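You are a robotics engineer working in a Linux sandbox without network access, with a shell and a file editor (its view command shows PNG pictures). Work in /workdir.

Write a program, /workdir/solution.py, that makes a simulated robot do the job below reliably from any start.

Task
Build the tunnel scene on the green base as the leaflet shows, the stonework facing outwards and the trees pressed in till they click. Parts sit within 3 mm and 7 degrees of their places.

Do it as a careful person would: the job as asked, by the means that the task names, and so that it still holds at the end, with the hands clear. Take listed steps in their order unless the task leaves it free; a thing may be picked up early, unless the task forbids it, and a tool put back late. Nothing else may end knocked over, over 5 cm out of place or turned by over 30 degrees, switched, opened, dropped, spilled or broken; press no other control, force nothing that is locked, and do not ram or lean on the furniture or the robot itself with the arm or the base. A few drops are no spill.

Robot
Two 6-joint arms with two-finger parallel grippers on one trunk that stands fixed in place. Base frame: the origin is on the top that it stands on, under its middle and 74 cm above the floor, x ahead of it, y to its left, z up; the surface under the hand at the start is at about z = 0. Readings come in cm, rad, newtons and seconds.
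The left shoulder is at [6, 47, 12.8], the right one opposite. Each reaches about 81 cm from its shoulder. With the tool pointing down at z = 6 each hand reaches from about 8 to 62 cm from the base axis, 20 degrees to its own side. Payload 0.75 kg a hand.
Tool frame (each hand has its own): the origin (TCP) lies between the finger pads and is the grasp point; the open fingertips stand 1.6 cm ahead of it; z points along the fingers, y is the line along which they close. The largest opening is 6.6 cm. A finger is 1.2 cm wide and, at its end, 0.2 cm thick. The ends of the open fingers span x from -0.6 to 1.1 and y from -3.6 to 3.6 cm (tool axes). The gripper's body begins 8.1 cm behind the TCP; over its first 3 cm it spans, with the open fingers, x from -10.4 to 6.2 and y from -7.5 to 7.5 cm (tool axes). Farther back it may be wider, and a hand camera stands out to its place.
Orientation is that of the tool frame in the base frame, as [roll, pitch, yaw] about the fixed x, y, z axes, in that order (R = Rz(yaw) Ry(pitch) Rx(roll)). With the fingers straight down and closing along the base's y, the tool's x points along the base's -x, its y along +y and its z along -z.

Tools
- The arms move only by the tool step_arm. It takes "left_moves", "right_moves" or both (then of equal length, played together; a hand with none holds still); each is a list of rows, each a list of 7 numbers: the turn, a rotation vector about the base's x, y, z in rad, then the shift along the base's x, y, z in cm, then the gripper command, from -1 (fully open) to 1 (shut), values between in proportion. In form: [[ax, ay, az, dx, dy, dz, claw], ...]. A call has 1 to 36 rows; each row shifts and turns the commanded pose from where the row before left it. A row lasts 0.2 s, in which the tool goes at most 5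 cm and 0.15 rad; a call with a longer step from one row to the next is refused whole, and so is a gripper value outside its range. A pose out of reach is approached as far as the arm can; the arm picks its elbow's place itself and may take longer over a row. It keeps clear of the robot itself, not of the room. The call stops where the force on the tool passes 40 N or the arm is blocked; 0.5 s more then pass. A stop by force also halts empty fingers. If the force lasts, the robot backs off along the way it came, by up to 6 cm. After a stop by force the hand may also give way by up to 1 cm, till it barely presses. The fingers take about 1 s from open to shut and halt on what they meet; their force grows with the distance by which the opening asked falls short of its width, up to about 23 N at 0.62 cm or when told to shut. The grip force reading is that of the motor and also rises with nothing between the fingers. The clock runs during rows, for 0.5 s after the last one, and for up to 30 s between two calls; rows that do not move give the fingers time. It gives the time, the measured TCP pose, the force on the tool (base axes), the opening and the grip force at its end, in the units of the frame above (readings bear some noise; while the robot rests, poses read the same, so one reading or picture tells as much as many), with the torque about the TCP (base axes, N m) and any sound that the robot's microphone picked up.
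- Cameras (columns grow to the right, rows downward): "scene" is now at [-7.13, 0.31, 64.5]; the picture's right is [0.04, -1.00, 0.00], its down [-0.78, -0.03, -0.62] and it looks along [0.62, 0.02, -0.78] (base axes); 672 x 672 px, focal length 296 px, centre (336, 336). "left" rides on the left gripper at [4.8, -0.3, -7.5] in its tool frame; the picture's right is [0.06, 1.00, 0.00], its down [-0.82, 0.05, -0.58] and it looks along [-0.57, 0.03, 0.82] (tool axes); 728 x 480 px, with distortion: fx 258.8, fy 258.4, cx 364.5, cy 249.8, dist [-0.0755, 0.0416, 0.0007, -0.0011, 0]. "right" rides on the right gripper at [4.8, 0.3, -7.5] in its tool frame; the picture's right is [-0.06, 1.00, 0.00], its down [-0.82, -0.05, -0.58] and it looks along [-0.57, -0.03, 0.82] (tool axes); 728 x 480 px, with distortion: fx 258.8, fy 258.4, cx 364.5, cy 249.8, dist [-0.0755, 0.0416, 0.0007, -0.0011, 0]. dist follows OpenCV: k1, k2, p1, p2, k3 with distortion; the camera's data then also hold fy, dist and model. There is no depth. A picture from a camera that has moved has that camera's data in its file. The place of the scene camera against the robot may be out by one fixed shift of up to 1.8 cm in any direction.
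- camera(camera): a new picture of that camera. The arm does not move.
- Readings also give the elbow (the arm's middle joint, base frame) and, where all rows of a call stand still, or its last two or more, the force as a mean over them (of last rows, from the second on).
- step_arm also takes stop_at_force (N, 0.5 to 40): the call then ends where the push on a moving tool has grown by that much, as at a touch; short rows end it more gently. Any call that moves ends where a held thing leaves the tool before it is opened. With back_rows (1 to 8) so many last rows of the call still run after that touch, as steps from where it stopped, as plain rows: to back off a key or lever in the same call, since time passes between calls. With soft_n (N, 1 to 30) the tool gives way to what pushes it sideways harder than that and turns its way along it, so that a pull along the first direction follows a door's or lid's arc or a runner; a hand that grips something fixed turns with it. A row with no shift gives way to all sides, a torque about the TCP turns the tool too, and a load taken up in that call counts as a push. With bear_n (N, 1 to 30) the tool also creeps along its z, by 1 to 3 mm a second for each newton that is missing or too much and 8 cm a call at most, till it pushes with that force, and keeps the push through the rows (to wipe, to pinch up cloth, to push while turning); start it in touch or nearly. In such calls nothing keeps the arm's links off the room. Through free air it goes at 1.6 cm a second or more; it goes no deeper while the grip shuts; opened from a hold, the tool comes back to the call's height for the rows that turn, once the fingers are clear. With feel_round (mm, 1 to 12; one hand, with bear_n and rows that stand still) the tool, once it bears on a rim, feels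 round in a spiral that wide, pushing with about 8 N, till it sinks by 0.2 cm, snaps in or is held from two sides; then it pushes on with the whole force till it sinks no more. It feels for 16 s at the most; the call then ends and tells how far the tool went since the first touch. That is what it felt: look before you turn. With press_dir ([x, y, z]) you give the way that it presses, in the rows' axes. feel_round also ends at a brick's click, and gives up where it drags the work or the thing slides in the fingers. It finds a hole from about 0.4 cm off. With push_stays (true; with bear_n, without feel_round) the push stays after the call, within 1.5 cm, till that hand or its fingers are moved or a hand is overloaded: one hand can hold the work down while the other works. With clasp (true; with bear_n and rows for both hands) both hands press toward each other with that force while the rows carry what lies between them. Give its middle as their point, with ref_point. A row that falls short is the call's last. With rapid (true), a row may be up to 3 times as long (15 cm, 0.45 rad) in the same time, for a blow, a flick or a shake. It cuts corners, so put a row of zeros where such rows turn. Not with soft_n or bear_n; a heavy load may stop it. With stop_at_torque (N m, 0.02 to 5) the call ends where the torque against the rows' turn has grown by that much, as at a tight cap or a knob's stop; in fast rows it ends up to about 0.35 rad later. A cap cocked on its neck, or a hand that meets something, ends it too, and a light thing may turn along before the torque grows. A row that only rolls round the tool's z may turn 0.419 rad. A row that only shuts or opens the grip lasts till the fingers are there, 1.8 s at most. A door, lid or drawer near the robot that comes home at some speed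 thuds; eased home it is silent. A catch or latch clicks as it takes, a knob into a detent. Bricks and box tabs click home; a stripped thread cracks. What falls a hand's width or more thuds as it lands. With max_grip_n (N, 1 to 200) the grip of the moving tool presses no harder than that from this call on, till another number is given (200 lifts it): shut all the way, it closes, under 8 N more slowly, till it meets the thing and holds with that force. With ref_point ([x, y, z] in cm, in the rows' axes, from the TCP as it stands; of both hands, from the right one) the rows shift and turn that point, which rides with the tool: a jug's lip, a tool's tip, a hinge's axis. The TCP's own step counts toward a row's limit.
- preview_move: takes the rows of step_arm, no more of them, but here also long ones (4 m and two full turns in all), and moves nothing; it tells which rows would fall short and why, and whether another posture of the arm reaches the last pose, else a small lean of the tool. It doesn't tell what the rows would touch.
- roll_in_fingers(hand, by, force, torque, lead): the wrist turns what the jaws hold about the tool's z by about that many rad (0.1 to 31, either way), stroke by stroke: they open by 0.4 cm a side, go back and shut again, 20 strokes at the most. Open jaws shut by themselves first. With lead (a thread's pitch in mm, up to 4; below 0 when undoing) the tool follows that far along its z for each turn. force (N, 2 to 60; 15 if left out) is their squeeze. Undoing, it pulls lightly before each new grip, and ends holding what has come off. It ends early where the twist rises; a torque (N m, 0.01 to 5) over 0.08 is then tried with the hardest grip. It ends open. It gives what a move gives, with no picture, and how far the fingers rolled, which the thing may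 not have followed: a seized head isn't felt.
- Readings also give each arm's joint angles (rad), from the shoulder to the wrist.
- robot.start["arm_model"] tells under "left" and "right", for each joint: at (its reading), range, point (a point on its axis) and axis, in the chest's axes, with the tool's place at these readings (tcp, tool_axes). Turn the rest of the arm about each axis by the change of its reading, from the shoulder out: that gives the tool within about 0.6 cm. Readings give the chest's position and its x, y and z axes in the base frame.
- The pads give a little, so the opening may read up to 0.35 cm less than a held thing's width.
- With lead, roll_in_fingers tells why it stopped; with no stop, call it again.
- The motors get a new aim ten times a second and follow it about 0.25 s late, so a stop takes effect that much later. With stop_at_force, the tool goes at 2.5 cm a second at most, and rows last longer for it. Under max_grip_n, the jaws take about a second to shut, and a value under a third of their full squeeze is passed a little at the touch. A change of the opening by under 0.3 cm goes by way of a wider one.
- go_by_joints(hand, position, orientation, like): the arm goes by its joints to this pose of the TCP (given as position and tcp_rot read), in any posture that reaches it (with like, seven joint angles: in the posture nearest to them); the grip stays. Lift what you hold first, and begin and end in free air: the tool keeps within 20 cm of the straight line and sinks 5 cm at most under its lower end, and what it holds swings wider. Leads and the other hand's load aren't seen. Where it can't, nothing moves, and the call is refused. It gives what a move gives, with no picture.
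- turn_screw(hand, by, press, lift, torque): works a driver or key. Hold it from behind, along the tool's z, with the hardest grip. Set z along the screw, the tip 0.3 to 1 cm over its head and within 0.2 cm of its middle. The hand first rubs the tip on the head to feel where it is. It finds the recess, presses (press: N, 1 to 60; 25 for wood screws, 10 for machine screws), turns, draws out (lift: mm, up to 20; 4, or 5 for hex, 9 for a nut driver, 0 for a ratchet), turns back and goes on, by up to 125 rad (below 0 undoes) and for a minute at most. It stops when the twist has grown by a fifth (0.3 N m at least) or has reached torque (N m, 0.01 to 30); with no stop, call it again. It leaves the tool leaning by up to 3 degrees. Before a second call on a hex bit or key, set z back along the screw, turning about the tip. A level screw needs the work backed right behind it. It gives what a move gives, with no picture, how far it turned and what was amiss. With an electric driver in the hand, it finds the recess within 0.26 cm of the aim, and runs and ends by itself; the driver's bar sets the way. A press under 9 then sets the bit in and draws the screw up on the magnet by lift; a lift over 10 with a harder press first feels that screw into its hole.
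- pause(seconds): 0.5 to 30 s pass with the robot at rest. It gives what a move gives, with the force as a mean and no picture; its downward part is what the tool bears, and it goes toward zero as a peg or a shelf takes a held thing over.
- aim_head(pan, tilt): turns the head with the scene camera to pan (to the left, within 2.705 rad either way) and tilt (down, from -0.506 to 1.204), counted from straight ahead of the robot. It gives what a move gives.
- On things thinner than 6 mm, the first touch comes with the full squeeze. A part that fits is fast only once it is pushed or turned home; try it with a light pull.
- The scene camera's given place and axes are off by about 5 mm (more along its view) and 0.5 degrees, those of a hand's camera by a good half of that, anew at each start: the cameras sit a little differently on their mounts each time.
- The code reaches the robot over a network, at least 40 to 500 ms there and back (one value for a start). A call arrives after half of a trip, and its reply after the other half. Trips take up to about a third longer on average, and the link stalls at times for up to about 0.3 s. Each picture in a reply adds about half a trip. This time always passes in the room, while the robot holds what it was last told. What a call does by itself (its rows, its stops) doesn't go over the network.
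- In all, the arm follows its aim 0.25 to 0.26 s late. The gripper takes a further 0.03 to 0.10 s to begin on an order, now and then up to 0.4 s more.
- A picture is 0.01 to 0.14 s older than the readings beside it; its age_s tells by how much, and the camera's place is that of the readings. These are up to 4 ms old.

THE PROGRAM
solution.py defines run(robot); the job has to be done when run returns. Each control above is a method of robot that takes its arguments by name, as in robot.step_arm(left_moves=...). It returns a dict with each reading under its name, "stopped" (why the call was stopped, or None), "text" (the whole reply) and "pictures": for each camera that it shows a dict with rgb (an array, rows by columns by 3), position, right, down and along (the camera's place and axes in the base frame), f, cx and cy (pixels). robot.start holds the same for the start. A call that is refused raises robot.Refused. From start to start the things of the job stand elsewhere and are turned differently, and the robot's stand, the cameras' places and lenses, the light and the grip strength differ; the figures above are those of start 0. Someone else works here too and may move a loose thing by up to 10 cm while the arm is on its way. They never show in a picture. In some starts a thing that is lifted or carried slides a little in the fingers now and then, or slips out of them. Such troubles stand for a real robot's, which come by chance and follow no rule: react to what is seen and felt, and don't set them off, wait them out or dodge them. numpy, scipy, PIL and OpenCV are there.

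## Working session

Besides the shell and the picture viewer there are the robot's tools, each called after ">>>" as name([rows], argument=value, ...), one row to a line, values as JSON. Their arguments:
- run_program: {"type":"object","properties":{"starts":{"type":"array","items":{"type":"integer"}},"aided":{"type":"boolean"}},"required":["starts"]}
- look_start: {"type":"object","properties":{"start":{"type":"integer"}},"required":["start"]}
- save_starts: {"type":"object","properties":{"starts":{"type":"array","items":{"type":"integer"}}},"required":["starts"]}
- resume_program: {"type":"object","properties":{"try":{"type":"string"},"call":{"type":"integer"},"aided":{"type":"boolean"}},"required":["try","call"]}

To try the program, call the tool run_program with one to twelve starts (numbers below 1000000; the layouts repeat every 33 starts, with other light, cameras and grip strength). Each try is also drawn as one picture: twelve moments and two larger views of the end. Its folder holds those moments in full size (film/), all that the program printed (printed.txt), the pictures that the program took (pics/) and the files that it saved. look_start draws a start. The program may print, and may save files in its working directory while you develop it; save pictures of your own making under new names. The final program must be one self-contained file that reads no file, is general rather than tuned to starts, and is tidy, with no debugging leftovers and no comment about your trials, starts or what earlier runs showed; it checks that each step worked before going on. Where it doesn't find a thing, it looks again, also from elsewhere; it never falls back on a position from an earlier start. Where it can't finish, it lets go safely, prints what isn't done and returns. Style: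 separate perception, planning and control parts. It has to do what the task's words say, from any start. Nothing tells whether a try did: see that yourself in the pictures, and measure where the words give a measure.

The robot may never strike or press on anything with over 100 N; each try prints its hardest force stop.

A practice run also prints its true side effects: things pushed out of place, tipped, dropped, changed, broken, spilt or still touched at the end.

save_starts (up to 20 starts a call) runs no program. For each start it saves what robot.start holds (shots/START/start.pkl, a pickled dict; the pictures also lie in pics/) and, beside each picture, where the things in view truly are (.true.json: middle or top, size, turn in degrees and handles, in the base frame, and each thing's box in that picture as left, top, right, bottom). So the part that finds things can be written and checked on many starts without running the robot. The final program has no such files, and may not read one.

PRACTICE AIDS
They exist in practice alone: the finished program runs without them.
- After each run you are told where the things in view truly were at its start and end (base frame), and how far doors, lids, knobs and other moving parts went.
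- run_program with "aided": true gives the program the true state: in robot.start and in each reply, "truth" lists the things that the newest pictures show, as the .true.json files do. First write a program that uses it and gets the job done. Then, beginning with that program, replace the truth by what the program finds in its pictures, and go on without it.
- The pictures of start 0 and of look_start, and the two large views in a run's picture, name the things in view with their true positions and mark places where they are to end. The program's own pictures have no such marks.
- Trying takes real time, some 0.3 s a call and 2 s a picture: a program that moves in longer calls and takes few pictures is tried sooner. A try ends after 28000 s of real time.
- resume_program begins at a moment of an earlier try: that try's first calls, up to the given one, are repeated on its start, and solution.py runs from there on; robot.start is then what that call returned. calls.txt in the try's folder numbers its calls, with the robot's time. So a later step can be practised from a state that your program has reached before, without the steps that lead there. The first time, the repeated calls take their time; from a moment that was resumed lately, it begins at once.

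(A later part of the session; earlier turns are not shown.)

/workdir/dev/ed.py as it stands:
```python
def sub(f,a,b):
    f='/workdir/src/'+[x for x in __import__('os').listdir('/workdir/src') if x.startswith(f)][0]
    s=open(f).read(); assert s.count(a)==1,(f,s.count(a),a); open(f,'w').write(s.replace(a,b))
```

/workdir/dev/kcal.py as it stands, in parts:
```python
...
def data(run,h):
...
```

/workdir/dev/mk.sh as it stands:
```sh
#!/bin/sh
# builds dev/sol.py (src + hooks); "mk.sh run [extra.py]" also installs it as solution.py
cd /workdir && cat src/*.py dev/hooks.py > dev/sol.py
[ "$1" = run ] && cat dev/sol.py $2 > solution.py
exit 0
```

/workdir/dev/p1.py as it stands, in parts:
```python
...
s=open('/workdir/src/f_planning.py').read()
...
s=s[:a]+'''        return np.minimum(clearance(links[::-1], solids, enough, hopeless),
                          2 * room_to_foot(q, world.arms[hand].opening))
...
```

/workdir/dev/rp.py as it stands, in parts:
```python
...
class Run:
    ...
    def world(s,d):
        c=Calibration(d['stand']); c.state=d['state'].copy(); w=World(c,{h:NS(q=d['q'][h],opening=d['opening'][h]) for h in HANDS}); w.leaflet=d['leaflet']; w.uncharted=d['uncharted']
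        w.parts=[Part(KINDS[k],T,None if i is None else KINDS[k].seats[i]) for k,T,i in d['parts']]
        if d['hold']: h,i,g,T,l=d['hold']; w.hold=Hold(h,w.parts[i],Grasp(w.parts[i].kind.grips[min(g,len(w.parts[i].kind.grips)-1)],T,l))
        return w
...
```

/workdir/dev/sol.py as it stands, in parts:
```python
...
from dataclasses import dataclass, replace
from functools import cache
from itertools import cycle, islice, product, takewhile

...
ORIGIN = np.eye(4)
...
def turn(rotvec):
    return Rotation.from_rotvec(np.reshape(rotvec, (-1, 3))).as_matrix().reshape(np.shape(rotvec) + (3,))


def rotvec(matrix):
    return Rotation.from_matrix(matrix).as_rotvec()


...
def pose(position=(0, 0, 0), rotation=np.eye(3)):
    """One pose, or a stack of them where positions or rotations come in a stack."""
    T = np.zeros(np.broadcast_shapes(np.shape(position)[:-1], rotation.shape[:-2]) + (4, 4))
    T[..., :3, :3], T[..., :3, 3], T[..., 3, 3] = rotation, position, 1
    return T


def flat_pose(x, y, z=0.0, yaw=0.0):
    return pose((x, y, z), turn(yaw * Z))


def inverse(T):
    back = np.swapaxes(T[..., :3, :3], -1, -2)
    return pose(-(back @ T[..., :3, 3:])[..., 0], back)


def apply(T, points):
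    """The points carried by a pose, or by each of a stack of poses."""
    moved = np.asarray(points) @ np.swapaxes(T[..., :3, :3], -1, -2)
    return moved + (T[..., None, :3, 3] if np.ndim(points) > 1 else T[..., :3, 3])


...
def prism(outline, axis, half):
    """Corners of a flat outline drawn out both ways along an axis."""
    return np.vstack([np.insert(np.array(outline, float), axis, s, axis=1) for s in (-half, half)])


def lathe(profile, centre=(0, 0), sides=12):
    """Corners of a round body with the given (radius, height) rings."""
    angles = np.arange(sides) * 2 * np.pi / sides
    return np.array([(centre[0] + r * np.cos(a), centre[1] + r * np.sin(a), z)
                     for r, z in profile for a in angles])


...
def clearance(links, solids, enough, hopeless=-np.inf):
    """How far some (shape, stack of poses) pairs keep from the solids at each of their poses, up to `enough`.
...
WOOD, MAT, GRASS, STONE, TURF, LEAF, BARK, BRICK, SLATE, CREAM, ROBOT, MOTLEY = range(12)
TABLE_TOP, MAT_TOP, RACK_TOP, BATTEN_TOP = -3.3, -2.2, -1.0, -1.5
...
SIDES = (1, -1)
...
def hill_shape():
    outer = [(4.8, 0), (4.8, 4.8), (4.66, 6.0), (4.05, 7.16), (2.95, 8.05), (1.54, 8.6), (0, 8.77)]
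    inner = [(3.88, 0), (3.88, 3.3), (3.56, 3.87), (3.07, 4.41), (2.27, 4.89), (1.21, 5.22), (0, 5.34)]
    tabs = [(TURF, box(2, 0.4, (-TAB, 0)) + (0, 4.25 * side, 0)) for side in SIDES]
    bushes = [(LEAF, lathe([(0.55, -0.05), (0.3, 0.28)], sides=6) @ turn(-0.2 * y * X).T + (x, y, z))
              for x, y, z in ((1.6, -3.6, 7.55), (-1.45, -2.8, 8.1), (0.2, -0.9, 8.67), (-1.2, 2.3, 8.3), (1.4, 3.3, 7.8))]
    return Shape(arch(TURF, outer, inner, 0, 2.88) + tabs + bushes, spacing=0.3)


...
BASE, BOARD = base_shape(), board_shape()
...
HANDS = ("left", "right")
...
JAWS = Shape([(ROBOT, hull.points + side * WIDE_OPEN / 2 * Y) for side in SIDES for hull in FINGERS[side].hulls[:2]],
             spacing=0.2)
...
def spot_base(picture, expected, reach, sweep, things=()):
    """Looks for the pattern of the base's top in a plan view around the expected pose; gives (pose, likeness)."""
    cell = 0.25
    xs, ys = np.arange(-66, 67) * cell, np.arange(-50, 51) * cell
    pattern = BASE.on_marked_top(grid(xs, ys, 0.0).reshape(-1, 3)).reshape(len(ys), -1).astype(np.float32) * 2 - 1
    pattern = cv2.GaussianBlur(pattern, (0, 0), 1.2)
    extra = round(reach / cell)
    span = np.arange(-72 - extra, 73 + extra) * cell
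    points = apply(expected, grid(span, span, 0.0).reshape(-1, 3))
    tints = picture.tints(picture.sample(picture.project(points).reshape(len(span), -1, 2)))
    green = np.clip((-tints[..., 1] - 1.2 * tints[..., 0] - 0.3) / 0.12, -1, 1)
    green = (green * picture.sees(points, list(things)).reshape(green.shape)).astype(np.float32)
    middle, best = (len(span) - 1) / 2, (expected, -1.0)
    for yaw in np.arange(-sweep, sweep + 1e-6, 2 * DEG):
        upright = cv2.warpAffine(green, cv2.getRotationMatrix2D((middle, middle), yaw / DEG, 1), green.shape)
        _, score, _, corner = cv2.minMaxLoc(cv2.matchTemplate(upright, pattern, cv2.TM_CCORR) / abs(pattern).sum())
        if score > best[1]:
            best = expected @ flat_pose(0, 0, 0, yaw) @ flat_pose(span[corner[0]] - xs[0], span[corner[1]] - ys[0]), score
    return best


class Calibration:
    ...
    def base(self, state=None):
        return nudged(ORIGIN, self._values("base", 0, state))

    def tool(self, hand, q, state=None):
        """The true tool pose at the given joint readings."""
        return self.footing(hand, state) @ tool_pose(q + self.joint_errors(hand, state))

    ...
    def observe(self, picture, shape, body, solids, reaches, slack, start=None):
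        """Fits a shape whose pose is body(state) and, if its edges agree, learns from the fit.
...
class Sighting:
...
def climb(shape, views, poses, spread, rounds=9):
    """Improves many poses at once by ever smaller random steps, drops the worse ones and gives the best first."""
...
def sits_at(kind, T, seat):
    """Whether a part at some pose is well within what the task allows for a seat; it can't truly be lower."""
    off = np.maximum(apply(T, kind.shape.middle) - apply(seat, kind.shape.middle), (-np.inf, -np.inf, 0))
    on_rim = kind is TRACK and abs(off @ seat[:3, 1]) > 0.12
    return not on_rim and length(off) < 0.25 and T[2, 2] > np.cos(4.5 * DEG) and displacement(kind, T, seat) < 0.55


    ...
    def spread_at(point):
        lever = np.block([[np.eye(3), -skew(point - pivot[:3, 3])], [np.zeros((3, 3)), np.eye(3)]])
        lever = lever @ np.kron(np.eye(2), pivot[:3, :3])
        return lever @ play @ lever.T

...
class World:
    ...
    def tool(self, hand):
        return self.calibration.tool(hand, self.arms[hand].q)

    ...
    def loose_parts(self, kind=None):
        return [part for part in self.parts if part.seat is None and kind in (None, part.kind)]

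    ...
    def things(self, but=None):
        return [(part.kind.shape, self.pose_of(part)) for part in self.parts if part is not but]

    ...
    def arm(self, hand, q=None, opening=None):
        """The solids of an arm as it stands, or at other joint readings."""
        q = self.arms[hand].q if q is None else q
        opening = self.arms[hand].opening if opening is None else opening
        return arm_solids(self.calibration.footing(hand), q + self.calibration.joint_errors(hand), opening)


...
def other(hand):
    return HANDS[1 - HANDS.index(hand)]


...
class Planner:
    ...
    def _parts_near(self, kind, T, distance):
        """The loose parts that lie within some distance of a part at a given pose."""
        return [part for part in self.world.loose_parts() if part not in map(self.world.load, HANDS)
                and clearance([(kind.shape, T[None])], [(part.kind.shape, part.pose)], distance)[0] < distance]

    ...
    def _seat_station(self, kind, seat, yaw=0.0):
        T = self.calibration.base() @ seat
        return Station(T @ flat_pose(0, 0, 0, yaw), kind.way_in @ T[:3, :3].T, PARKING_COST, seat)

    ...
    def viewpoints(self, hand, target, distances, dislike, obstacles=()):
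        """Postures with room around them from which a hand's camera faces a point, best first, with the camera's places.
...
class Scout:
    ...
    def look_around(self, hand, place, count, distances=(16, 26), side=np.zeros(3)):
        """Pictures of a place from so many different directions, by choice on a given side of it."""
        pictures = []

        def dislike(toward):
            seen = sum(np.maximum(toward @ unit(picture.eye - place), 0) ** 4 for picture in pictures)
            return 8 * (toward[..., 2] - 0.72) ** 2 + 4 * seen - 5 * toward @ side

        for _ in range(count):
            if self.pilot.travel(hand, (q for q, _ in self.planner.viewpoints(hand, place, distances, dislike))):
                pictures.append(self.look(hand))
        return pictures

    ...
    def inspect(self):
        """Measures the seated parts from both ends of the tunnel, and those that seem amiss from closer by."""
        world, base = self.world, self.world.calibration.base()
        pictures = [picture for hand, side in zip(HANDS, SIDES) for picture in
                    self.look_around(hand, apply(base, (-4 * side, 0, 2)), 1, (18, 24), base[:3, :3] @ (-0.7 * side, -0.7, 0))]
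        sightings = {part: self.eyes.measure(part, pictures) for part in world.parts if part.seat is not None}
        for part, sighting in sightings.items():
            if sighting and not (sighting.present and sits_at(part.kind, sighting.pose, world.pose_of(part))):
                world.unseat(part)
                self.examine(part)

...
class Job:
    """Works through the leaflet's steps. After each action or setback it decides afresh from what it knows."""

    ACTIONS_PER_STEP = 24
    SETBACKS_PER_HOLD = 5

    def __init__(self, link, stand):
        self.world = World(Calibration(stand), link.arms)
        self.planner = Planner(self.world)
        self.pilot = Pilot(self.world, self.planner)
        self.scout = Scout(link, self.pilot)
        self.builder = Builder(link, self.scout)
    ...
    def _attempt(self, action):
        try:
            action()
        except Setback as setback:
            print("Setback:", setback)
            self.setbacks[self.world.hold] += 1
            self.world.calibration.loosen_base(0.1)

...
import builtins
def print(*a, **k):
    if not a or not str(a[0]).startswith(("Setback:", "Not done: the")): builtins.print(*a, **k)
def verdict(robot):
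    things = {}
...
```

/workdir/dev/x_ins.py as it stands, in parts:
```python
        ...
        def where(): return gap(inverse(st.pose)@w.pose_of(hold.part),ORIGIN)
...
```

```bash
cd /workdir && cat src/f_planning.py
```

```text
# ======================================================================================
# Planning
# ======================================================================================

LIFT = 2.2  # a part is drawn up by this much before it is carried
PARKING_COST = 6.0
CEILING = pose((0, 0, 7.2 - TABLE_TOP))  # the table raised to above anything that may stand on it
HOME = {hand: joint_angles(inverse(SHOULDER[hand]) @ pose((27, 41 * side, 26), np.diag([-1.0, 1, -1])))
        for hand, side in zip(HANDS, SIDES)}


def other(hand):
    return HANDS[1 - HANDS.index(hand)]


def gape(grip):
    """The opening with which the fingers come to a grip and leave it."""
    return min(grip.width + 1.5, WIDE_OPEN)


def fits(grip, opening):
    """Whether shut fingers with this opening hold a part by a grip."""
    return max(grip.width - 0.6, SHUT) < opening < grip.width + 0.35


@dataclass(eq=False)
class Station:
    """A pose at which a part is taken up or put down."""
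    pose: np.ndarray
    way_in: np.ndarray  # offsets in the world through which it passes; at the last one it first touches
    cost: float = 0.0
    seat: np.ndarray = None  # set if it is a seat on the base
    goal: bool = False


@cache
def grasps_of(kind):
    """All ways to take a part: each of its grips from all directions in which the hand has room."""
    grasps = []
    for grip in kind.grips:
        ahead = X if grip.axis @ Z else -Z
        level = np.column_stack([np.cross(grip.axis, ahead), grip.axis, ahead])
        turns = spin(grip.axis, np.arange(48) * 7.5 * DEG)[:, None] @ level @ spin(Z, [0, np.pi])
        poses = pose(grip.point, turns.reshape(-1, 3, 3)) @ pose((-PAD_X, 0, grip.beyond - FINGERTIP))
        hand, part = hand_solids(poses, grip.width + 0.6)[:2] + hand_solids(poses, gape(grip)), [(kind.shape, ORIGIN)]
        for T in poses[(clearance(hand[:4], part, 0.1, 0) > 0.03) & (clearance(hand[4:], part, 0.6, 0.5) > 0.5)]:
            local = apply(inverse(T), kind.shape.probes)
            deepest = local[abs(local[:, 0] - PAD_X) < 1.0, 2].min()
            grasps.append(Grasp(grip, T, FINGERTIP - deepest + 1.2))
    return grasps


def tool_attitudes(count):
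    """Random attitudes in which the tool points more or less down."""
    headings, rolls = spin(Z, RANDOM.uniform(0, 2 * np.pi, (2, count)))
    return headings @ spin(Y, np.pi - RANDOM.uniform(0, 65 * DEG, count)) @ rolls


def posture_cost(q):
    """Grows as the arm nears its full stretch, where it moves coarsely."""
    cost = (0.72 / q[..., 2]) ** 4 + 0.08 * q[..., 5] ** 2 + 0.1 * q[..., 3] ** 2 + (0.35 / q[..., 4]) ** 4
    return np.where(within_limits(q, margin=0.08), cost, np.inf)


def cheapest_chain(costs, stations):
    """The cheapest carries (from, option, to) that lead from the first station to a goal.

    costs[station, option] is the cost of having a hand and grasp at a station.
    """
    arriving = np.array([station.cost for station in stations])
    to_go, levels = np.array([0 if station.goal else np.inf for station in stations]), []
    for _ in range(3):
        onward = costs + (to_go + arriving)[:, None]
        total = costs + onward.min(0)
        to_go = total.min(1)
        levels.append((to_go[0], total.argmin(1), onward.argmin(0)))
    count = min(range(3), key=lambda level: levels[level][0])
    if np.isinf(levels[count][0]):
        return np.inf, []
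    chain, here = [], 0
    for _, option, there in levels[count::-1]:
        chain.append((here, option[here], there[option[here]]))
        here = chain[-1][2]
    return levels[count][0], chain


class Planner:
    """Chooses grasps, places to put a part down for a new grasp, viewpoints and routes."""

    def __init__(self, world):
        self.world, self.calibration = world, world.calibration
        self.failures = []  # (hand, tool pose) at which taking up or putting down has gone wrong

    # ---- grasps and stations

    def next_carry(self, kind, seat):
        """The next carry that serves to fill a seat, as (hold, station), or None.

        If a part is held already, the carry begins with that hold. Parts that are in the way are put aside first.
        """
        world, goal = self.world, replace(self._seat_station(kind, seat), cost=0, goal=True)
        on_seat = self._parts_near(kind, goal.pose, 0.05)
        if world.hold:
            usable = world.hold.part.kind is kind and not on_seat
            return usable and self._carry_to(goal, [world.hold.part]) or self.carry_aside(world.hold.part)
        parts = [part for part in on_seat or world.loose_parts(kind) if part.kind is kind]
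        carry = len(on_seat) < 2 and parts and self._carry_to(goal, parts)
        places = [goal.pose] + [part.pose for part in parts]
        for part in on_seat + [part for T in places for part in self._parts_near(kind, T, 4) if parts and part not in parts]:
            carry = carry or self.carry_aside(part)
        return carry or None

    def carry_aside(self, part):
        """A carry of a part to any safe place, or None."""
        goals = [replace(station, goal=True) for station in self._parking(part, leaving=True) if station.seat is None]
        return self._best_carry(part, goals)[1]

    def _carry_to(self, goal, parts):
        plans = [self._best_carry(part, [goal]) for part in parts]
        if min(cost for cost, _ in plans) > PARKING_COST + 1:
            plans = [self._best_carry(part, [goal] + self._parking(part)) for part in parts]
        return min(plans, key=lambda plan: plan[0])[1]

    def _parts_near(self, kind, T, distance):
        """The loose parts that lie within some distance of a part at a given pose."""
        return [part for part in self.world.loose_parts() if part not in map(self.world.load, HANDS)
                and clearance([(kind.shape, T[None])], [(part.kind.shape, part.pose)], distance)[0] < distance]

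    def way_up(self, part):
        """The offsets through which a part is lifted: straight out of any slot, then away from close neighbours."""
        ends = LIFT * Z + np.vstack([0 * X, 0.9 * spin(Z, np.arange(8) * np.pi / 4) @ X])
        room = clearance([(part.kind.shape, shifted(part.pose, ends))], self.world.things(but=part), 0.8)
        return np.array([TAB * Z, ends[room.argmax()]])

    def _seat_station(self, kind, seat, yaw=0.0):
        T = self.calibration.base() @ seat
        return Station(T @ flat_pose(0, 0, 0, yaw), kind.way_in @ T[:3, :3].T, PARKING_COST, seat)

    def _parking(self, part, leaving=False):
        """Free places for a part in the rack, on the base and on flat ground, its own unless it is to leave that."""
        world, kind, held = self.world, part.kind, part if self.world.hold or not leaving else None
        stations = [Station(T, np.outer([2.6, TAB], Z), PARKING_COST + 1) for T in kind.perches if kind is not TRACK]
        alike = [plate for plate in PLATES if plate is kind or {plate, kind} == set(WALLS)]
        stations += [self._seat_station(plate, slot, yaw) for plate in alike for slot in plate.seats for yaw in (0, np.pi)]
        stations = [s for s in stations if clearance([(kind.shape, s.pose[None])], world.things(but=held), 0.1)[0] > 0.05]
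        kept_free = [(due.shape, self.calibration.base() @ seat) for due, seat in world.open_steps()]
        return stations + self._flat_places(kind, world.solids(but=held) + kept_free)

    def _flat_places(self, kind, solids):
        """For each way in which a part can lie, the best level and roomy places between the two arms."""
        cell, eye = 0.5, np.array([0, -10, 1000.0])
        points = grid(np.arange(-24, 24, cell), np.arange(-32, 11, cell), 0.0)
        reach, material = (a.reshape(points.shape[:2]) for a in cast(solids, eye, points.reshape(-1, 3) - eye))
        heights = np.float32((1 - reach) * eye[2])
        firm = np.where((material == MAT) | (material == GRASS) | (heights < TABLE_TOP + 0.05), heights, -9)
        far = np.max([length((points - self.calibration.footing(hand)[:3, 3])[..., :2]) for hand in HANDS], 0)
        crowding = np.minimum(cv2.dilate(heights, cv2.getStructuringElement(cv2.MORPH_ELLIPSE, (29, 29))) - heights, 8)

        def footprint(corners, margin):
            outline = cv2.convexHull(np.int32(np.round(corners[:, :2] / cell)) + 22)
            return widened(cv2.fillConvexPoly(np.zeros((45, 45), np.uint8), outline, 1), margin / cell).astype(np.uint8)

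        stations = []
        for (rank, up), yaw in product(enumerate(kind.rests), np.arange(12) * 30 * DEG):
            lying = pose(rotation=turn(yaw * Z) @ swing(up, Z)) @ pose(-kind.shape.middle)
            corners = apply(lying, kind.shape.corners)
            low = corners[:, 2].min()
            uneven = (cv2.dilate(heights, footprint(corners, 1.0), borderValue=99)
                      - cv2.erode(firm, footprint(corners[corners[:, 2] < low + 0.15], 0.5)))
            dislike = np.where(uneven < 0.05, far + crowding, np.inf)
            for _ in range(2):
                best = np.unravel_index(dislike.argmin(), dislike.shape)
                if np.isfinite(dislike[best]):
                    stations.append(Station(shifted(lying, points[best] + (heights[best] - low) * Z),
                                            np.outer([1.6, 0], Z), PARKING_COST + min(rank, 1)))
                dislike[length(points - points[best]) < 10] = np.inf
        return stations

    def _best_carry(self, part, stations):
        """The cost of the best chain of carries that takes a part to a goal among the stations, and its first carry.

        Reach is worked out for all grasps at all stations, room only for those that come into question.
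        """
        hold, kind = self.world.hold, part.kind
        stations = [Station(part.pose, self.way_up(part)[::-1], np.inf), *stations]
        grasps = grasps_of(kind) * (not hold or len(stations) > 2) + ([hold.grasp] if hold else [])
        twins = pose(rotation=spin(Z, np.arange(kind.symmetry) * 2 * np.pi / kind.symmetry))
        tools = twins[:, None] @ np.array([grasp.pose for grasp in grasps])
        costs = np.array([[self._reach_costs(hand, station, tools, grasps) for hand in HANDS]
                          for station in stations])
        checked = np.isinf(costs)
        if hold:
            costs[0], checked[0] = np.inf, True
            costs[0, HANDS.index(hold.hand), 0, -1] = 0
        while True:
            cost, chain = cheapest_chain(costs.min(2).reshape(len(stations), -1), stations)
            ends = [(a, b, *divmod(option, len(grasps))) for here, option, there in chain for a, b in ((there, here), (here, there))]
            unchecked = [(a, b, h) for a, b, h, g in ends if not checked[a, h, costs[a, h, :, g].argmin(), g]]
            if not unchecked:
                break
            a, b, h = unchecked[-1]
            through = np.where(checked[a, h], np.inf, costs[a, h] + np.minimum(costs[b, h].min(0), 50))
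            batch = np.argsort(through, axis=None)[:min(40, np.isfinite(through).sum())]
            k, g = np.unravel_index(batch, through.shape)
            costs[a, h, k, g] += self._room_costs(HANDS[h], part, stations[a], tools[k, g], [grasps[i] for i in g])
            checked[a, h, k, g] = True
        if not chain:
            return cost, None
        here, option, there = chain[0]
        h, g = divmod(option, len(grasps))
        first, last = (costs[end, h, :, g].argmin() for end in (here, there))
        return cost, (Hold(HANDS[h], part, replace(grasps[g], pose=tools[first, g])),
                      replace(stations[there], pose=stations[there].pose @ twins[last - first]))

    def _reach_costs(self, hand, station, tools, grasps):
        """What it costs to bring the tool to each of the poses at a station, with the ways in and out."""
        tools = station.pose @ tools
        tilts = np.arccos(np.clip(-tools[..., 2, 2], -1, 1))
        chosen = np.nonzero(tilts < 66 * DEG)
        T, leads = tools[chosen], np.array([grasp.lead for grasp in grasps])[chosen[1]]
        ways = [T, T @ pose(-leads[:, None] * Z), shifted(T, station.way_in[0])]
        costs = np.full(tilts.shape, np.inf)
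        failed = sum(np.exp(-(((T - there)[:, :3] * (1.3, 1.3, 1.3, 0.3)) ** 2).sum((1, 2)))
                     for used, there in self.failures if used == hand)
        costs[chosen] = (posture_cost(self.calibration.readings(hand, np.array(ways))).max(0)
                         + np.where(failed < 3.5, 4 * np.maximum(failed - 1, 0) ** 2, np.inf))
        return costs + (tilts / (35 * DEG)) ** 2 + np.array([grasp.grip.cost for grasp in grasps]) / 2

    def _room_costs(self, hand, part, station, tools, grasps):
        """What the nearness of other things adds to the cost of tool poses at a station.

        The open hand comes and goes along its fingers, the shut one along the station's way in.
        """
        world, tools = self.world, station.pose @ tools
        leads, gapes, widths, reaches = np.array([(grasp.lead, gape(grasp.grip), grasp.grip.width, grasp.grip.beyond)
                                                  for grasp in grasps]).T[..., None]
        open_ways = [tools @ pose(-share * leads * Z) for share in (0, 0.5, 1)]
        shut_ways = [shifted(tools, offset) for offset in (0, *station.way_in)]
        q = self.calibration.readings(hand, np.concatenate(open_ways + shut_ways))
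        body, things, fixtures = world.arm(hand, q)[2:4], world.things(but=part), world.fixtures()

        def fingers(ways, openings):
            return hand_solids(np.concatenate(ways), np.concatenate([openings] * len(ways)))[:2]

        def cost(room, least, enough):
            room = np.minimum(room.reshape(-1, len(tools)).min(0), enough)
            return np.where(room > least, 4 * ((enough - room) / (enough - least)) ** 2, np.inf)

        rules = ((fingers(open_ways, gapes), things, 0.15, 0.9),
                 (fingers(shut_ways, widths - 0.9), things, -0.35, 0.6),
                 (fingers(shifted(np.array(open_ways), (0.68 + reaches / 2) * Z), gapes), world.ground(), 0.5, 0.9),
                 (fingers(open_ways + shut_ways, gapes), fixtures, 0.3, 1.5),
                 (body, fixtures, 1.4, 3), (body, things + world.ground(), 0.5, 2))
        return cost(room_to_foot(q, gapes.max()), 0, 1.2) + sum(
            cost(clearance(links, solids, enough, least), least, enough) for links, solids, least, enough in rules)

    def off_the_ground(self, tool, opening):
        """A tool pose, raised if the fingertips would touch the ground there."""
        tools = shifted(tool, np.outer(np.arange(0, 1, 0.01), Z))
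        return tools[(clearance(hand_solids(tools, opening)[:2], self.world.ground(), 0.1) > 0.095).argmax()]

    def righting_push(self, part, upright):
        """A hand, and the poses through which its shut fingers come down beside a leaning portal and push it upright."""
        outward = upright[:3, 1] * np.sign(part.pose[:3, 2] @ upright[:3, 1])
        spot = apply(upright, max((grip.point for grip in part.kind.grips), key=lambda point: point[2]))
        turns = tool_attitudes(1500)
        turns = turns[turns[..., 2] @ outward < -0.36]
        tip_radii = abs(outward @ turns) @ (0.5, 0.18, 0)
        ends = pose(spot + np.outer(tip_radii + 0.15, outward), turns) @ pose((-PAD_X, 0, -FINGERTIP))
        ways = np.array([shifted(ends, 2 * outward + 3 * Z), shifted(ends, 2 * outward), ends])
        q = np.array([self.calibration.readings(hand, ways) for hand in HANDS])
        costs, solids = posture_cost(q).max(1) + 6 * turns[:, 2, 2], self.world.solids(but=part)
        for h, k in zip(*np.unravel_index(np.argsort(costs, axis=None)[:np.isfinite(costs).sum()], costs.shape)):
            arm = self.world.arm(HANDS[h], q[h, :, k], 0)
            if clearance(arm[:2], solids, 0.5).min() > 0.4 and clearance(arm[2:4], solids, 1.5).min() > 1.4:
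                return HANDS[h], ways[:, k]
        return None

    # ---- viewpoints

    def viewpoints(self, hand, target, distances, dislike, obstacles=()):
        """Postures with room around them from which a hand's camera faces a point, best first, with the camera's places.

        `dislike` gives a cost for each direction from the point to the camera.
        """
        count = 2500
        turns = tool_attitudes(count)
        toward = -(turns @ spin(Y, RANDOM.uniform(-52 * DEG, -14 * DEG, count)))[..., 2]
        spans = RANDOM.uniform(*distances, count)
        eyes = target + spans[:, None] * toward
        q = self.calibration.readings(hand, pose(eyes - turns @ CAMERA_MOUNT[hand][:3, 3], turns))
        costs = 0.3 * posture_cost(q) + 0.6 * abs(q - self.world.arms[hand].q).max(1) + spans / 6 + dislike(toward)
        best = np.argsort(costs)[:np.isfinite(costs).sum()]
        for first in range(0, len(best), 100):
            batch = best[first:first + 100]
            for k in batch[self.room(hand, q[batch], 2.5, 2.4, obstacles) > 2.4]:
                yield q[k], eyes[k]

    def watch_posts(self, hold, station):
        """Postures from which the free hand sees a held part going into a station, best first."""
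        shape, hand = hold.part.kind.shape, hold.hand
        tool = station.pose @ hold.grasp.pose
        tools = [self.world.tool(hand), shifted(tool, station.way_in[-1]), tool @ pose(-hold.grasp.lead * Z)]
        arms = [self.world.arm(hand, self.calibration.readings(hand, T)) for T in tools]
        low = shifted(station.pose, station.way_in[-1])
        points, solids = apply(low, shape.points[::3]), self.world.solids(but=hold.part) + arms[1]

        def dislike(toward):
            return 3 * (1 - abs(toward @ tool[:3, 1])) + 4 * (toward[..., 2] - 0.5) ** 2

        def worth(view):
            rays = points - view[1]
            reach, behind = cast(solids, view[1], rays)
            shown = np.minimum(reach, cast([(shape, low)], view[1], rays)[0]) > 0.99
            telling = np.mean(shown * np.where((behind == shape.material[::3]) | (behind == ROBOT), 0.3, 1))
            return np.log(telling + 1e-3) - 0.3 * dislike(unit(-rays.mean(0))) - np.log(length(rays.mean(0)))

        near = 9 + 1.3 * shape.radius
        views = self.viewpoints(other(hand), apply(low, shape.middle) + station.way_in[0] / 3, (near, near + 14), dislike,
                                [solid for arm in arms for solid in arm[3::-1]])
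        return [q for q, _ in sorted(islice(views, 40), key=worth, reverse=True)]

    # ---- routes

    def room(self, hand, q, enough, hopeless=-np.inf, obstacles=()):
        """For each posture, how far an arm and its load keep from everything else, up to `enough`."""
        world, hold = self.world, self.world.hold
        load, links = world.load(hand), world.arm(hand, q)[:4]
        if load:
            links.append((load.kind.shape, self.calibration.tool(hand, q) @ inverse(hold.grasp.pose)))
        solids = [*obstacles, *world.arm(other(hand)), *world.solids(but=load)] + [(TABLE, CEILING)] * world.uncharted
        return np.minimum(clearance(links[::-1], solids, enough, hopeless),
                          2 * room_to_foot(q, world.arms[hand].opening))

    def route(self, hand, goal, tries):
        """The roomiest of some paths that lead an arm to a goal, and whether it has room enough."""
        best, least_lack = None, np.inf
        for path in islice(self._paths(hand, np.array([self.world.arms[hand].q, goal])), tries):
            if within_limits(path[2:], margin=-0.04).all():
                room = self.room(hand, path, 2.2)
                gone = np.cumsum([0, *length(np.diff(tool_pose(path)[:, :3, 3], axis=0))])
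                needed = np.minimum(np.minimum(room[0] + 0.2 * np.maximum(gone - 3, 0),
                                               room[-1] + 0.2 * np.maximum(gone[-1] - gone - 3, 0)), 2.2)
                if (room > needed - 0.15).all():
                    return path, True
                lack = ((needed - room) / np.maximum(0.6 * needed, 0.15)).max()
                if lack < least_lack - 0.05:
                    best, least_lack = path, lack
        return best, least_lack < 1

    def _paths(self, hand, ends):
        """Paths between two postures that go up, across and down: plain ones first, then ones with random detours."""
        tools = self.calibration.tool(hand, ends)
        heights, plain = tools[:, 2, 3], ((0, 0), (3, 0), (6, 0), (10, 0), (15, 0), (6, 1), (15, 1))
        for k, (rise, by_home) in enumerate(cycle(plain)):
            detours = RANDOM.normal(size=(3, 6)) * RANDOM.choice((0, 0.3), (3, 1)) * (k >= len(plain))
            climbs = np.maximum(min(heights.min() + rise + 0.4 * np.ptp(heights), 28) - heights, 0)
            legs = []
            for T, q, climb_by, slant in zip(tools, ends, climbs, detours):
                offsets = np.outer(np.linspace(0, climb_by, 6)[1:], (*slant[:2], 1))
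                leg = self.calibration.readings(hand, shifted(T, offsets), min(q[2], 0.55))
                legs.append([q, *takewhile(lambda posture: within_limits(posture, margin=-0.02), leg)])
            middle = HOME[hand] if by_home else (legs[0][-1] + legs[1][-1]) / 2
            yield densified(np.array([*legs[0], middle + detours[2], *legs[1][::-1]]), 0.05)


def densified(path, step):
    """A path of postures with more put in between, so that no joint turns by more than `step` at once."""
    return np.vstack([np.linspace(a, b, int(abs(b - a).max() / step) + 1, endpoint=False)
                      for a, b in zip(path, path[1:])] + [path[-1:]])
```

```bash
cd /workdir && grep -l Traceback runs/*/printed.txt | tail -20 | tr '\n' ' '; grep -l -E "Error" runs/*/printed.txt | tail -30 | tr '\n' ' '; echo; cat src/*.py | awk 'length>120' | wc -l;  cat src/*.py | awk '{ if (length>m) m=length } END {print m}'; cat dev/ed.py
```

```text
runs/008_start100/printed.txt runs/008_start101/printed.txt runs/010_start0/printed.txt runs/010_start15/printed.txt runs/012_start1/printed.txt runs/012_start2/printed.txt runs/012_start4/printed.txt runs/012_start7/printed.txt runs/012_start8/printed.txt runs/014_start25/printed.txt runs/023_start200/printed.txt runs/023_start201/printed.txt runs/023_start202/printed.txt runs/023_start204/printed.txt runs/023_start206/printed.txt runs/023_start207/printed.txt runs/023_start208/printed.txt runs/023_start209/printed.txt runs/023_start212/printed.txt runs/023_start214/printed.txt runs/023_start215/printed.txt runs/023_start216/printed.txt 
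22
133
def sub(f,a,b):
    f='/workdir/src/'+[x for x in __import__('os').listdir('/workdir/src') if x.startswith(f)][0]
    s=open(f).read(); assert s.count(a)==1,(f,s.count(a),a); open(f,'w').write(s.replace(a,b))
```

```bash
cd /workdir && grep -n -E '^.{121,}$' src/*.py | cut -c1-175; tail -5 runs/014_start25/printed.txt
```

```text
src/a_geometry.py:173:        left, right = np.where(left_joined, right - overlap * left, left), np.where(right_joined, left - overlap * right, right)
src/b_kit.py:65:              for x, y, z in ((1.6, -3.6, 7.55), (-1.45, -2.8, 8.1), (0.2, -0.9, 8.67), (-1.2, 2.3, 8.3), (1.4, 3.3, 7.8))]
src/b_kit.py:152:                perches=[flat_pose(x, y, RACK_TOP, yaw) for x, y, yaw in product((-28.5, -20.5), (-6.1, -1.1), (0, np.pi))])
src/c_body.py:72:              (ROBOT, prism([(-2.5, -10.5), (-8.6, -8.0), (-12.3, -12), (-12.3, -13.5), (-8, -15), (-2.5, -15)], 1, 2.4)),
src/d_perception.py:43:        self.reported = pose(data["position"], turn(rotvec(np.column_stack([data[k] for k in ("right", "down", "along")]))))
src/d_perception.py:84:        index = np.flatnonzero((side != 0) | (left & shape.sharp & (shape.material != LEAF) & (shape.material != ROBOT)))
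src/d_perception.py:201:            best = expected @ flat_pose(0, 0, 0, yaw) @ flat_pose(span[corner[0]] - xs[0], span[corner[1]] - ys[0]), score
src/e_parts.py:250:    starts = climb(kind.shape, views, pivot @ upsets @ inverse(pivot) @ expected, spread_at(apply(expected, kind.shape.middle)))
src/e_parts.py:420:            fit = calibration.observe(picture, JAWS, lambda state: calibration.tool(name, calibration.postures[name], state),
src/e_parts.py:425:        calibration.observe(picture, BOARD, lambda state: ORIGIN, world.things() + [(BASE, calibration.base())], (3, 2), 0.03)
src/f_planning.py:111:        for part in on_seat + [part for T in places for part in self._parts_near(kind, T, 4) if parts and part not in parts]:
src/f_planning.py:146:        stations += [self._seat_station(plate, slot, yaw) for plate in alike for slot in plate.seats for yaw in (0, np.pi)]
src/f_planning.py:147:        stations = [s for s in stations if clearance([(kind.shape, s.pose[None])], world.things(but=held), 0.1)[0] > 0.05]
src/f_planning.py:199:            ends = [(a, b, *divmod(option, len(grasps))) for here, option, there in chain for a, b in ((there, here), (here, there))]
src/f_planning.py:265:        """A hand, and the poses through which its shut fingers come down beside a leaning portal and push it upright."""
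src/f_planning.py:284:        """Postures with room around them from which a hand's camera faces a point, best first, with the camera's places.
src/f_planning.py:321:        views = self.viewpoints(other(hand), apply(low, shape.middle) + station.way_in[0] / 3, (near, near + 14), dislike,
src/g_control.py:230:        steps = np.outer(sizes * np.cos(phases), (1, 0, 0, 0, 0, 0)) + np.outer(sizes * np.sin(phases), (0, 1, 0, 0, 0, 0.04))
src/g_control.py:236:        """The shift of a point of the tool frame, and the turn of the joints, per cm that the shoulder alone lifts it."""
src/h_job.py:10:    SWEEP = [(0, 8, 0), (0, -12, 0)] + [(x * side, y, -2) for x, y in ((22, 8), (20, -14), (42, 10), (18, -32), (45, -10))
src/h_job.py:76:                    self.look_around(hand, apply(base, (-4 * side, 0, 2)), 1, (18, 24), base[:3, :3] @ (-0.7 * side, -0.7, 0))]
src/h_job.py:397:            parts = [part for part in world.loose_parts(kind) if sits_at(kind, part.pose, world.calibration.base() @ seat)]
    hold=w.hold and (w.hold.hand, w.parts.index(w.hold.part), w.hold.part.kind.grips.index(w.hold.grasp.grip), w.hold.grasp.pose, w.hold.grasp.lead))
                                                              ~~~~~~~~~~~~~~~~~~~~~~~~~~~~^^^^^^^^^^^^^^^^^^^
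ValueError: Grip(point=(0, -0.2, 4.3), axis=array([1., 0., 0.]), width=2.3, cost=0, beyond=0.7, flat=False) is not in list

0 setbacks t 203 cpu 29 mem 152 pics 37
```

```bash
cd /workdir/dev && cat > e30.py <<'E'
from ed import sub
sub('a', """        left, right = np.where(left_joined, right - overlap * left, left), np.where(right_joined, left - overlap * right, right)
""", """        left, right = (np.where(left_joined, right - overlap * left, left),
                       np.where(right_joined, left - overlap * right, right))
""")
sub('b', """    bushes = [(LEAF, lathe([(0.55, -0.05), (0.3, 0.28)], sides=6) @ turn(-0.2 * y * X).T + (x, y, z))
              for x, y, z in ((1.6, -3.6, 7.55), (-1.45, -2.8, 8.1), (0.2, -0.9, 8.67), (-1.2, 2.3, 8.3), (1.4, 3.3, 7.8))]
""", """    roots = (1.6, -3.6, 7.55), (-1.45, -2.8, 8.1), (0.2, -0.9, 8.67), (-1.2, 2.3, 8.3), (1.4, 3.3, 7.8)
    bushes = [(LEAF, lathe([(0.55, -0.05), (0.3, 0.28)], sides=6) @ turn(-0.2 * y * X).T + (x, y, z))
              for x, y, z in roots]
""")
sub('b', """                perches=[flat_pose(x, y, RACK_TOP, yaw) for x, y, yaw in product((-28.5, -20.5), (-6.1, -1.1), (0, np.pi))])
""", """                perches=[flat_pose(x, y, RACK_TOP, yaw)
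                         for x, y, yaw in product((-28.5, -20.5), (-6.1, -1.1), (0, np.pi))])
""")
sub('c', """              (ROBOT, prism([(-2.5, -10.5), (-8.6, -8.0), (-12.3, -12), (-12.3, -13.5), (-8, -15), (-2.5, -15)], 1, 2.4)),
""", """              (ROBOT, prism([(-2.5, -10.5), (-8.6, -8), (-12.3, -12), (-12.3, -13.5), (-8, -15), (-2.5, -15)], 1, 2.4)),
""")
sub('d', """        self.reported = pose(data["position"], turn(rotvec(np.column_stack([data[k] for k in ("right", "down", "along")]))))
""", """        axes = np.column_stack([data["right"], data["down"], data["along"]])
        self.reported = pose(data["position"], turn(rotvec(axes)))
""")
sub('d', """        index = np.flatnonzero((side != 0) | (left & shape.sharp & (shape.material != LEAF) & (shape.material != ROBOT)))
""", """        crease = left & shape.sharp & (shape.material != LEAF) & (shape.material != ROBOT)
        index = np.flatnonzero((side != 0) | crease)
""")
sub('d', """        _, score, _, corner = cv2.minMaxLoc(cv2.matchTemplate(upright, pattern, cv2.TM_CCORR) / abs(pattern).sum())
        if score > best[1]:
            best = expected @ flat_pose(0, 0, 0, yaw) @ flat_pose(span[corner[0]] - xs[0], span[corner[1]] - ys[0]), score
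""", """        _, score, _, (i, j) = cv2.minMaxLoc(cv2.matchTemplate(upright, pattern, cv2.TM_CCORR) / abs(pattern).sum())
        if score > best[1]:
            best = expected @ flat_pose(0, 0, 0, yaw) @ flat_pose(span[i] - xs[0], span[j] - ys[0]), score
""")
sub('e', """    starts = climb(kind.shape, views, pivot @ upsets @ inverse(pivot) @ expected, spread_at(apply(expected, kind.shape.middle)))
""", """    guesses = pivot @ upsets @ inverse(pivot) @ expected
    starts = climb(kind.shape, views, guesses, spread_at(apply(expected, kind.shape.middle)))
""")
sub('e', """            fit = calibration.observe(picture, JAWS, lambda state: calibration.tool(name, calibration.postures[name], state),
                                      [], (20, 10, 5, 3, 2), 0.02)
            self.jaws_seen[name] += fit.trusted
""", """            tool = partial(calibration.tool, name, calibration.postures[name])
            self.jaws_seen[name] += calibration.observe(picture, JAWS, tool, [], (20, 10, 5, 3, 2), 0.02).trusted
""")
sub('a', "from functools import cache\n", "from functools import cache, partial\n")
sub('e', """        calibration.observe(picture, BOARD, lambda state: ORIGIN, world.things() + [(BASE, calibration.base())], (3, 2), 0.03)
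""", """        on_board = world.things() + [(BASE, calibration.base())]
        calibration.observe(picture, BOARD, lambda state: ORIGIN, on_board, (3, 2), 0.03)
""")
sub('f', """        places = [goal.pose] + [part.pose for part in parts]
        for part in on_seat + [part for T in places for part in self._parts_near(kind, T, 4) if parts and part not in parts]:
""", """        places = [goal.pose] + [part.pose for part in parts] if parts else []
        neighbours = [part for T in places for part in self._parts_near(kind, T, 4) if part not in parts]
        for part in on_seat + neighbours:
""")
sub('f', """        stations += [self._seat_station(plate, slot, yaw) for plate in alike for slot in plate.seats for yaw in (0, np.pi)]
        stations = [s for s in stations if clearance([(kind.shape, s.pose[None])], world.things(but=held), 0.1)[0] > 0.05]
""", """        stations += [self._seat_station(plate, slot, yaw)
                     for plate in alike for slot in plate.seats for yaw in (0, np.pi)]
        stations = [station for station in stations
                    if clearance([(kind.shape, station.pose[None])], world.things(but=held), 0.1)[0] > 0.05]
""")
sub('f', """            ends = [(a, b, *divmod(option, len(grasps))) for here, option, there in chain for a, b in ((there, here), (here, there))]
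""", """            ends = [(a, b, *divmod(option, len(grasps)))
                    for here, option, there in chain for a, b in ((there, here), (here, there))]
""")
sub('f', '''"""A hand, and the poses through which its shut fingers come down beside a leaning portal and push it upright."""''',
 '''"""A hand, and the poses in which its shut fingers come down beside a leaning portal and push it upright."""''')
sub('f', '''"""Postures with room around them from which a hand's camera faces a point, best first, with the camera's places.''',
 '''"""Roomy postures from which a hand's camera faces a point, best first, with the camera's places.''')
sub('f', """        near = 9 + 1.3 * shape.radius
        views = self.viewpoints(other(hand), apply(low, shape.middle) + station.way_in[0] / 3, (near, near + 14), dislike,
                                [solid for arm in arms for solid in arm[3::-1]])
""", """        near, target = 9 + 1.3 * shape.radius, apply(low, shape.middle) + station.way_in[0] / 3
        views = self.viewpoints(other(hand), target, (near, near + 14), dislike,
                                [solid for arm in arms for solid in arm[3::-1]])
""")
sub('g', """        steps = np.outer(sizes * np.cos(phases), (1, 0, 0, 0, 0, 0)) + np.outer(sizes * np.sin(phases), (0, 1, 0, 0, 0, 0.04))
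""", """        steps = (np.outer(sizes * np.cos(phases), (1, 0, 0, 0, 0, 0))
                 + np.outer(sizes * np.sin(phases), (0, 1, 0, 0, 0, 0.04)))
""")
sub('g', '''"""The shift of a point of the tool frame, and the turn of the joints, per cm that the shoulder alone lifts it."""''',
 '''"""How a point of the tool frame shifts, and the joints turn, per cm that the shoulder alone lifts it."""''')
sub('h', """    SWEEP = [(0, 8, 0), (0, -12, 0)] + [(x * side, y, -2) for x, y in ((22, 8), (20, -14), (42, 10), (18, -32), (45, -10))
                                        for side in SIDES]
""", """    SWEEP = [(0, 8, 0), (0, -12, 0)] + [
        (x * side, y, -2) for x, y in ((22, 8), (20, -14), (42, 10), (18, -32), (45, -10)) for side in SIDES]
""")
sub('h', """        pictures = [picture for hand, side in zip(HANDS, SIDES) for picture in
                    self.look_around(hand, apply(base, (-4 * side, 0, 2)), 1, (18, 24), base[:3, :3] @ (-0.7 * side, -0.7, 0))]
""", """        pictures = []
        for hand, side in zip(HANDS, SIDES):
            mouth, corner = apply(base, (-4 * side, 0, 2)), base[:3, :3] @ (-0.7 * side, -0.7, 0)
            pictures += self.look_around(hand, mouth, 1, (18, 24), corner)
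""")
sub('h', """            parts = [part for part in world.loose_parts(kind) if sits_at(kind, part.pose, world.calibration.base() @ seat)]
""", """            place = world.calibration.base() @ seat
            parts = [part for part in world.loose_parts(kind) if sits_at(kind, part.pose, place)]
""")
sub('h', "ACTIONS_PER_STEP = 24", "ACTIONS_PER_STEP = 32")
E
./py e30.py && cd .. && grep -n -E '^.{121,}$' src/*.py | cut -c1-175; cd dev; ./mk.sh run && ./py -c "
import sol; print('ok')"
```

```text
ok
```

```bash
cd /workdir/dev && cat > e31.py <<'E'
from ed import sub
sub('h', """        except Setback as setback:
            print("Setback:", setback)
""", """        except (Setback, ValueError) as setback:  # a fit to a poor picture may have no solution
            print("Setback:", setback)
""")
s=open('hooks.py').read()
s=s.replace('''def print(*a, **k):
''','''def print(*a, **k):
    if a and a[0] == "Setback:" and not isinstance(a[1], Setback): builtins.print(traceback.format_exc()[-450:])
''')
open('hooks.py','w').write(s)
E
./py e31.py && ./mk.sh run && ./py -c "
import sol; print('ok')"
```

```text
ok
```

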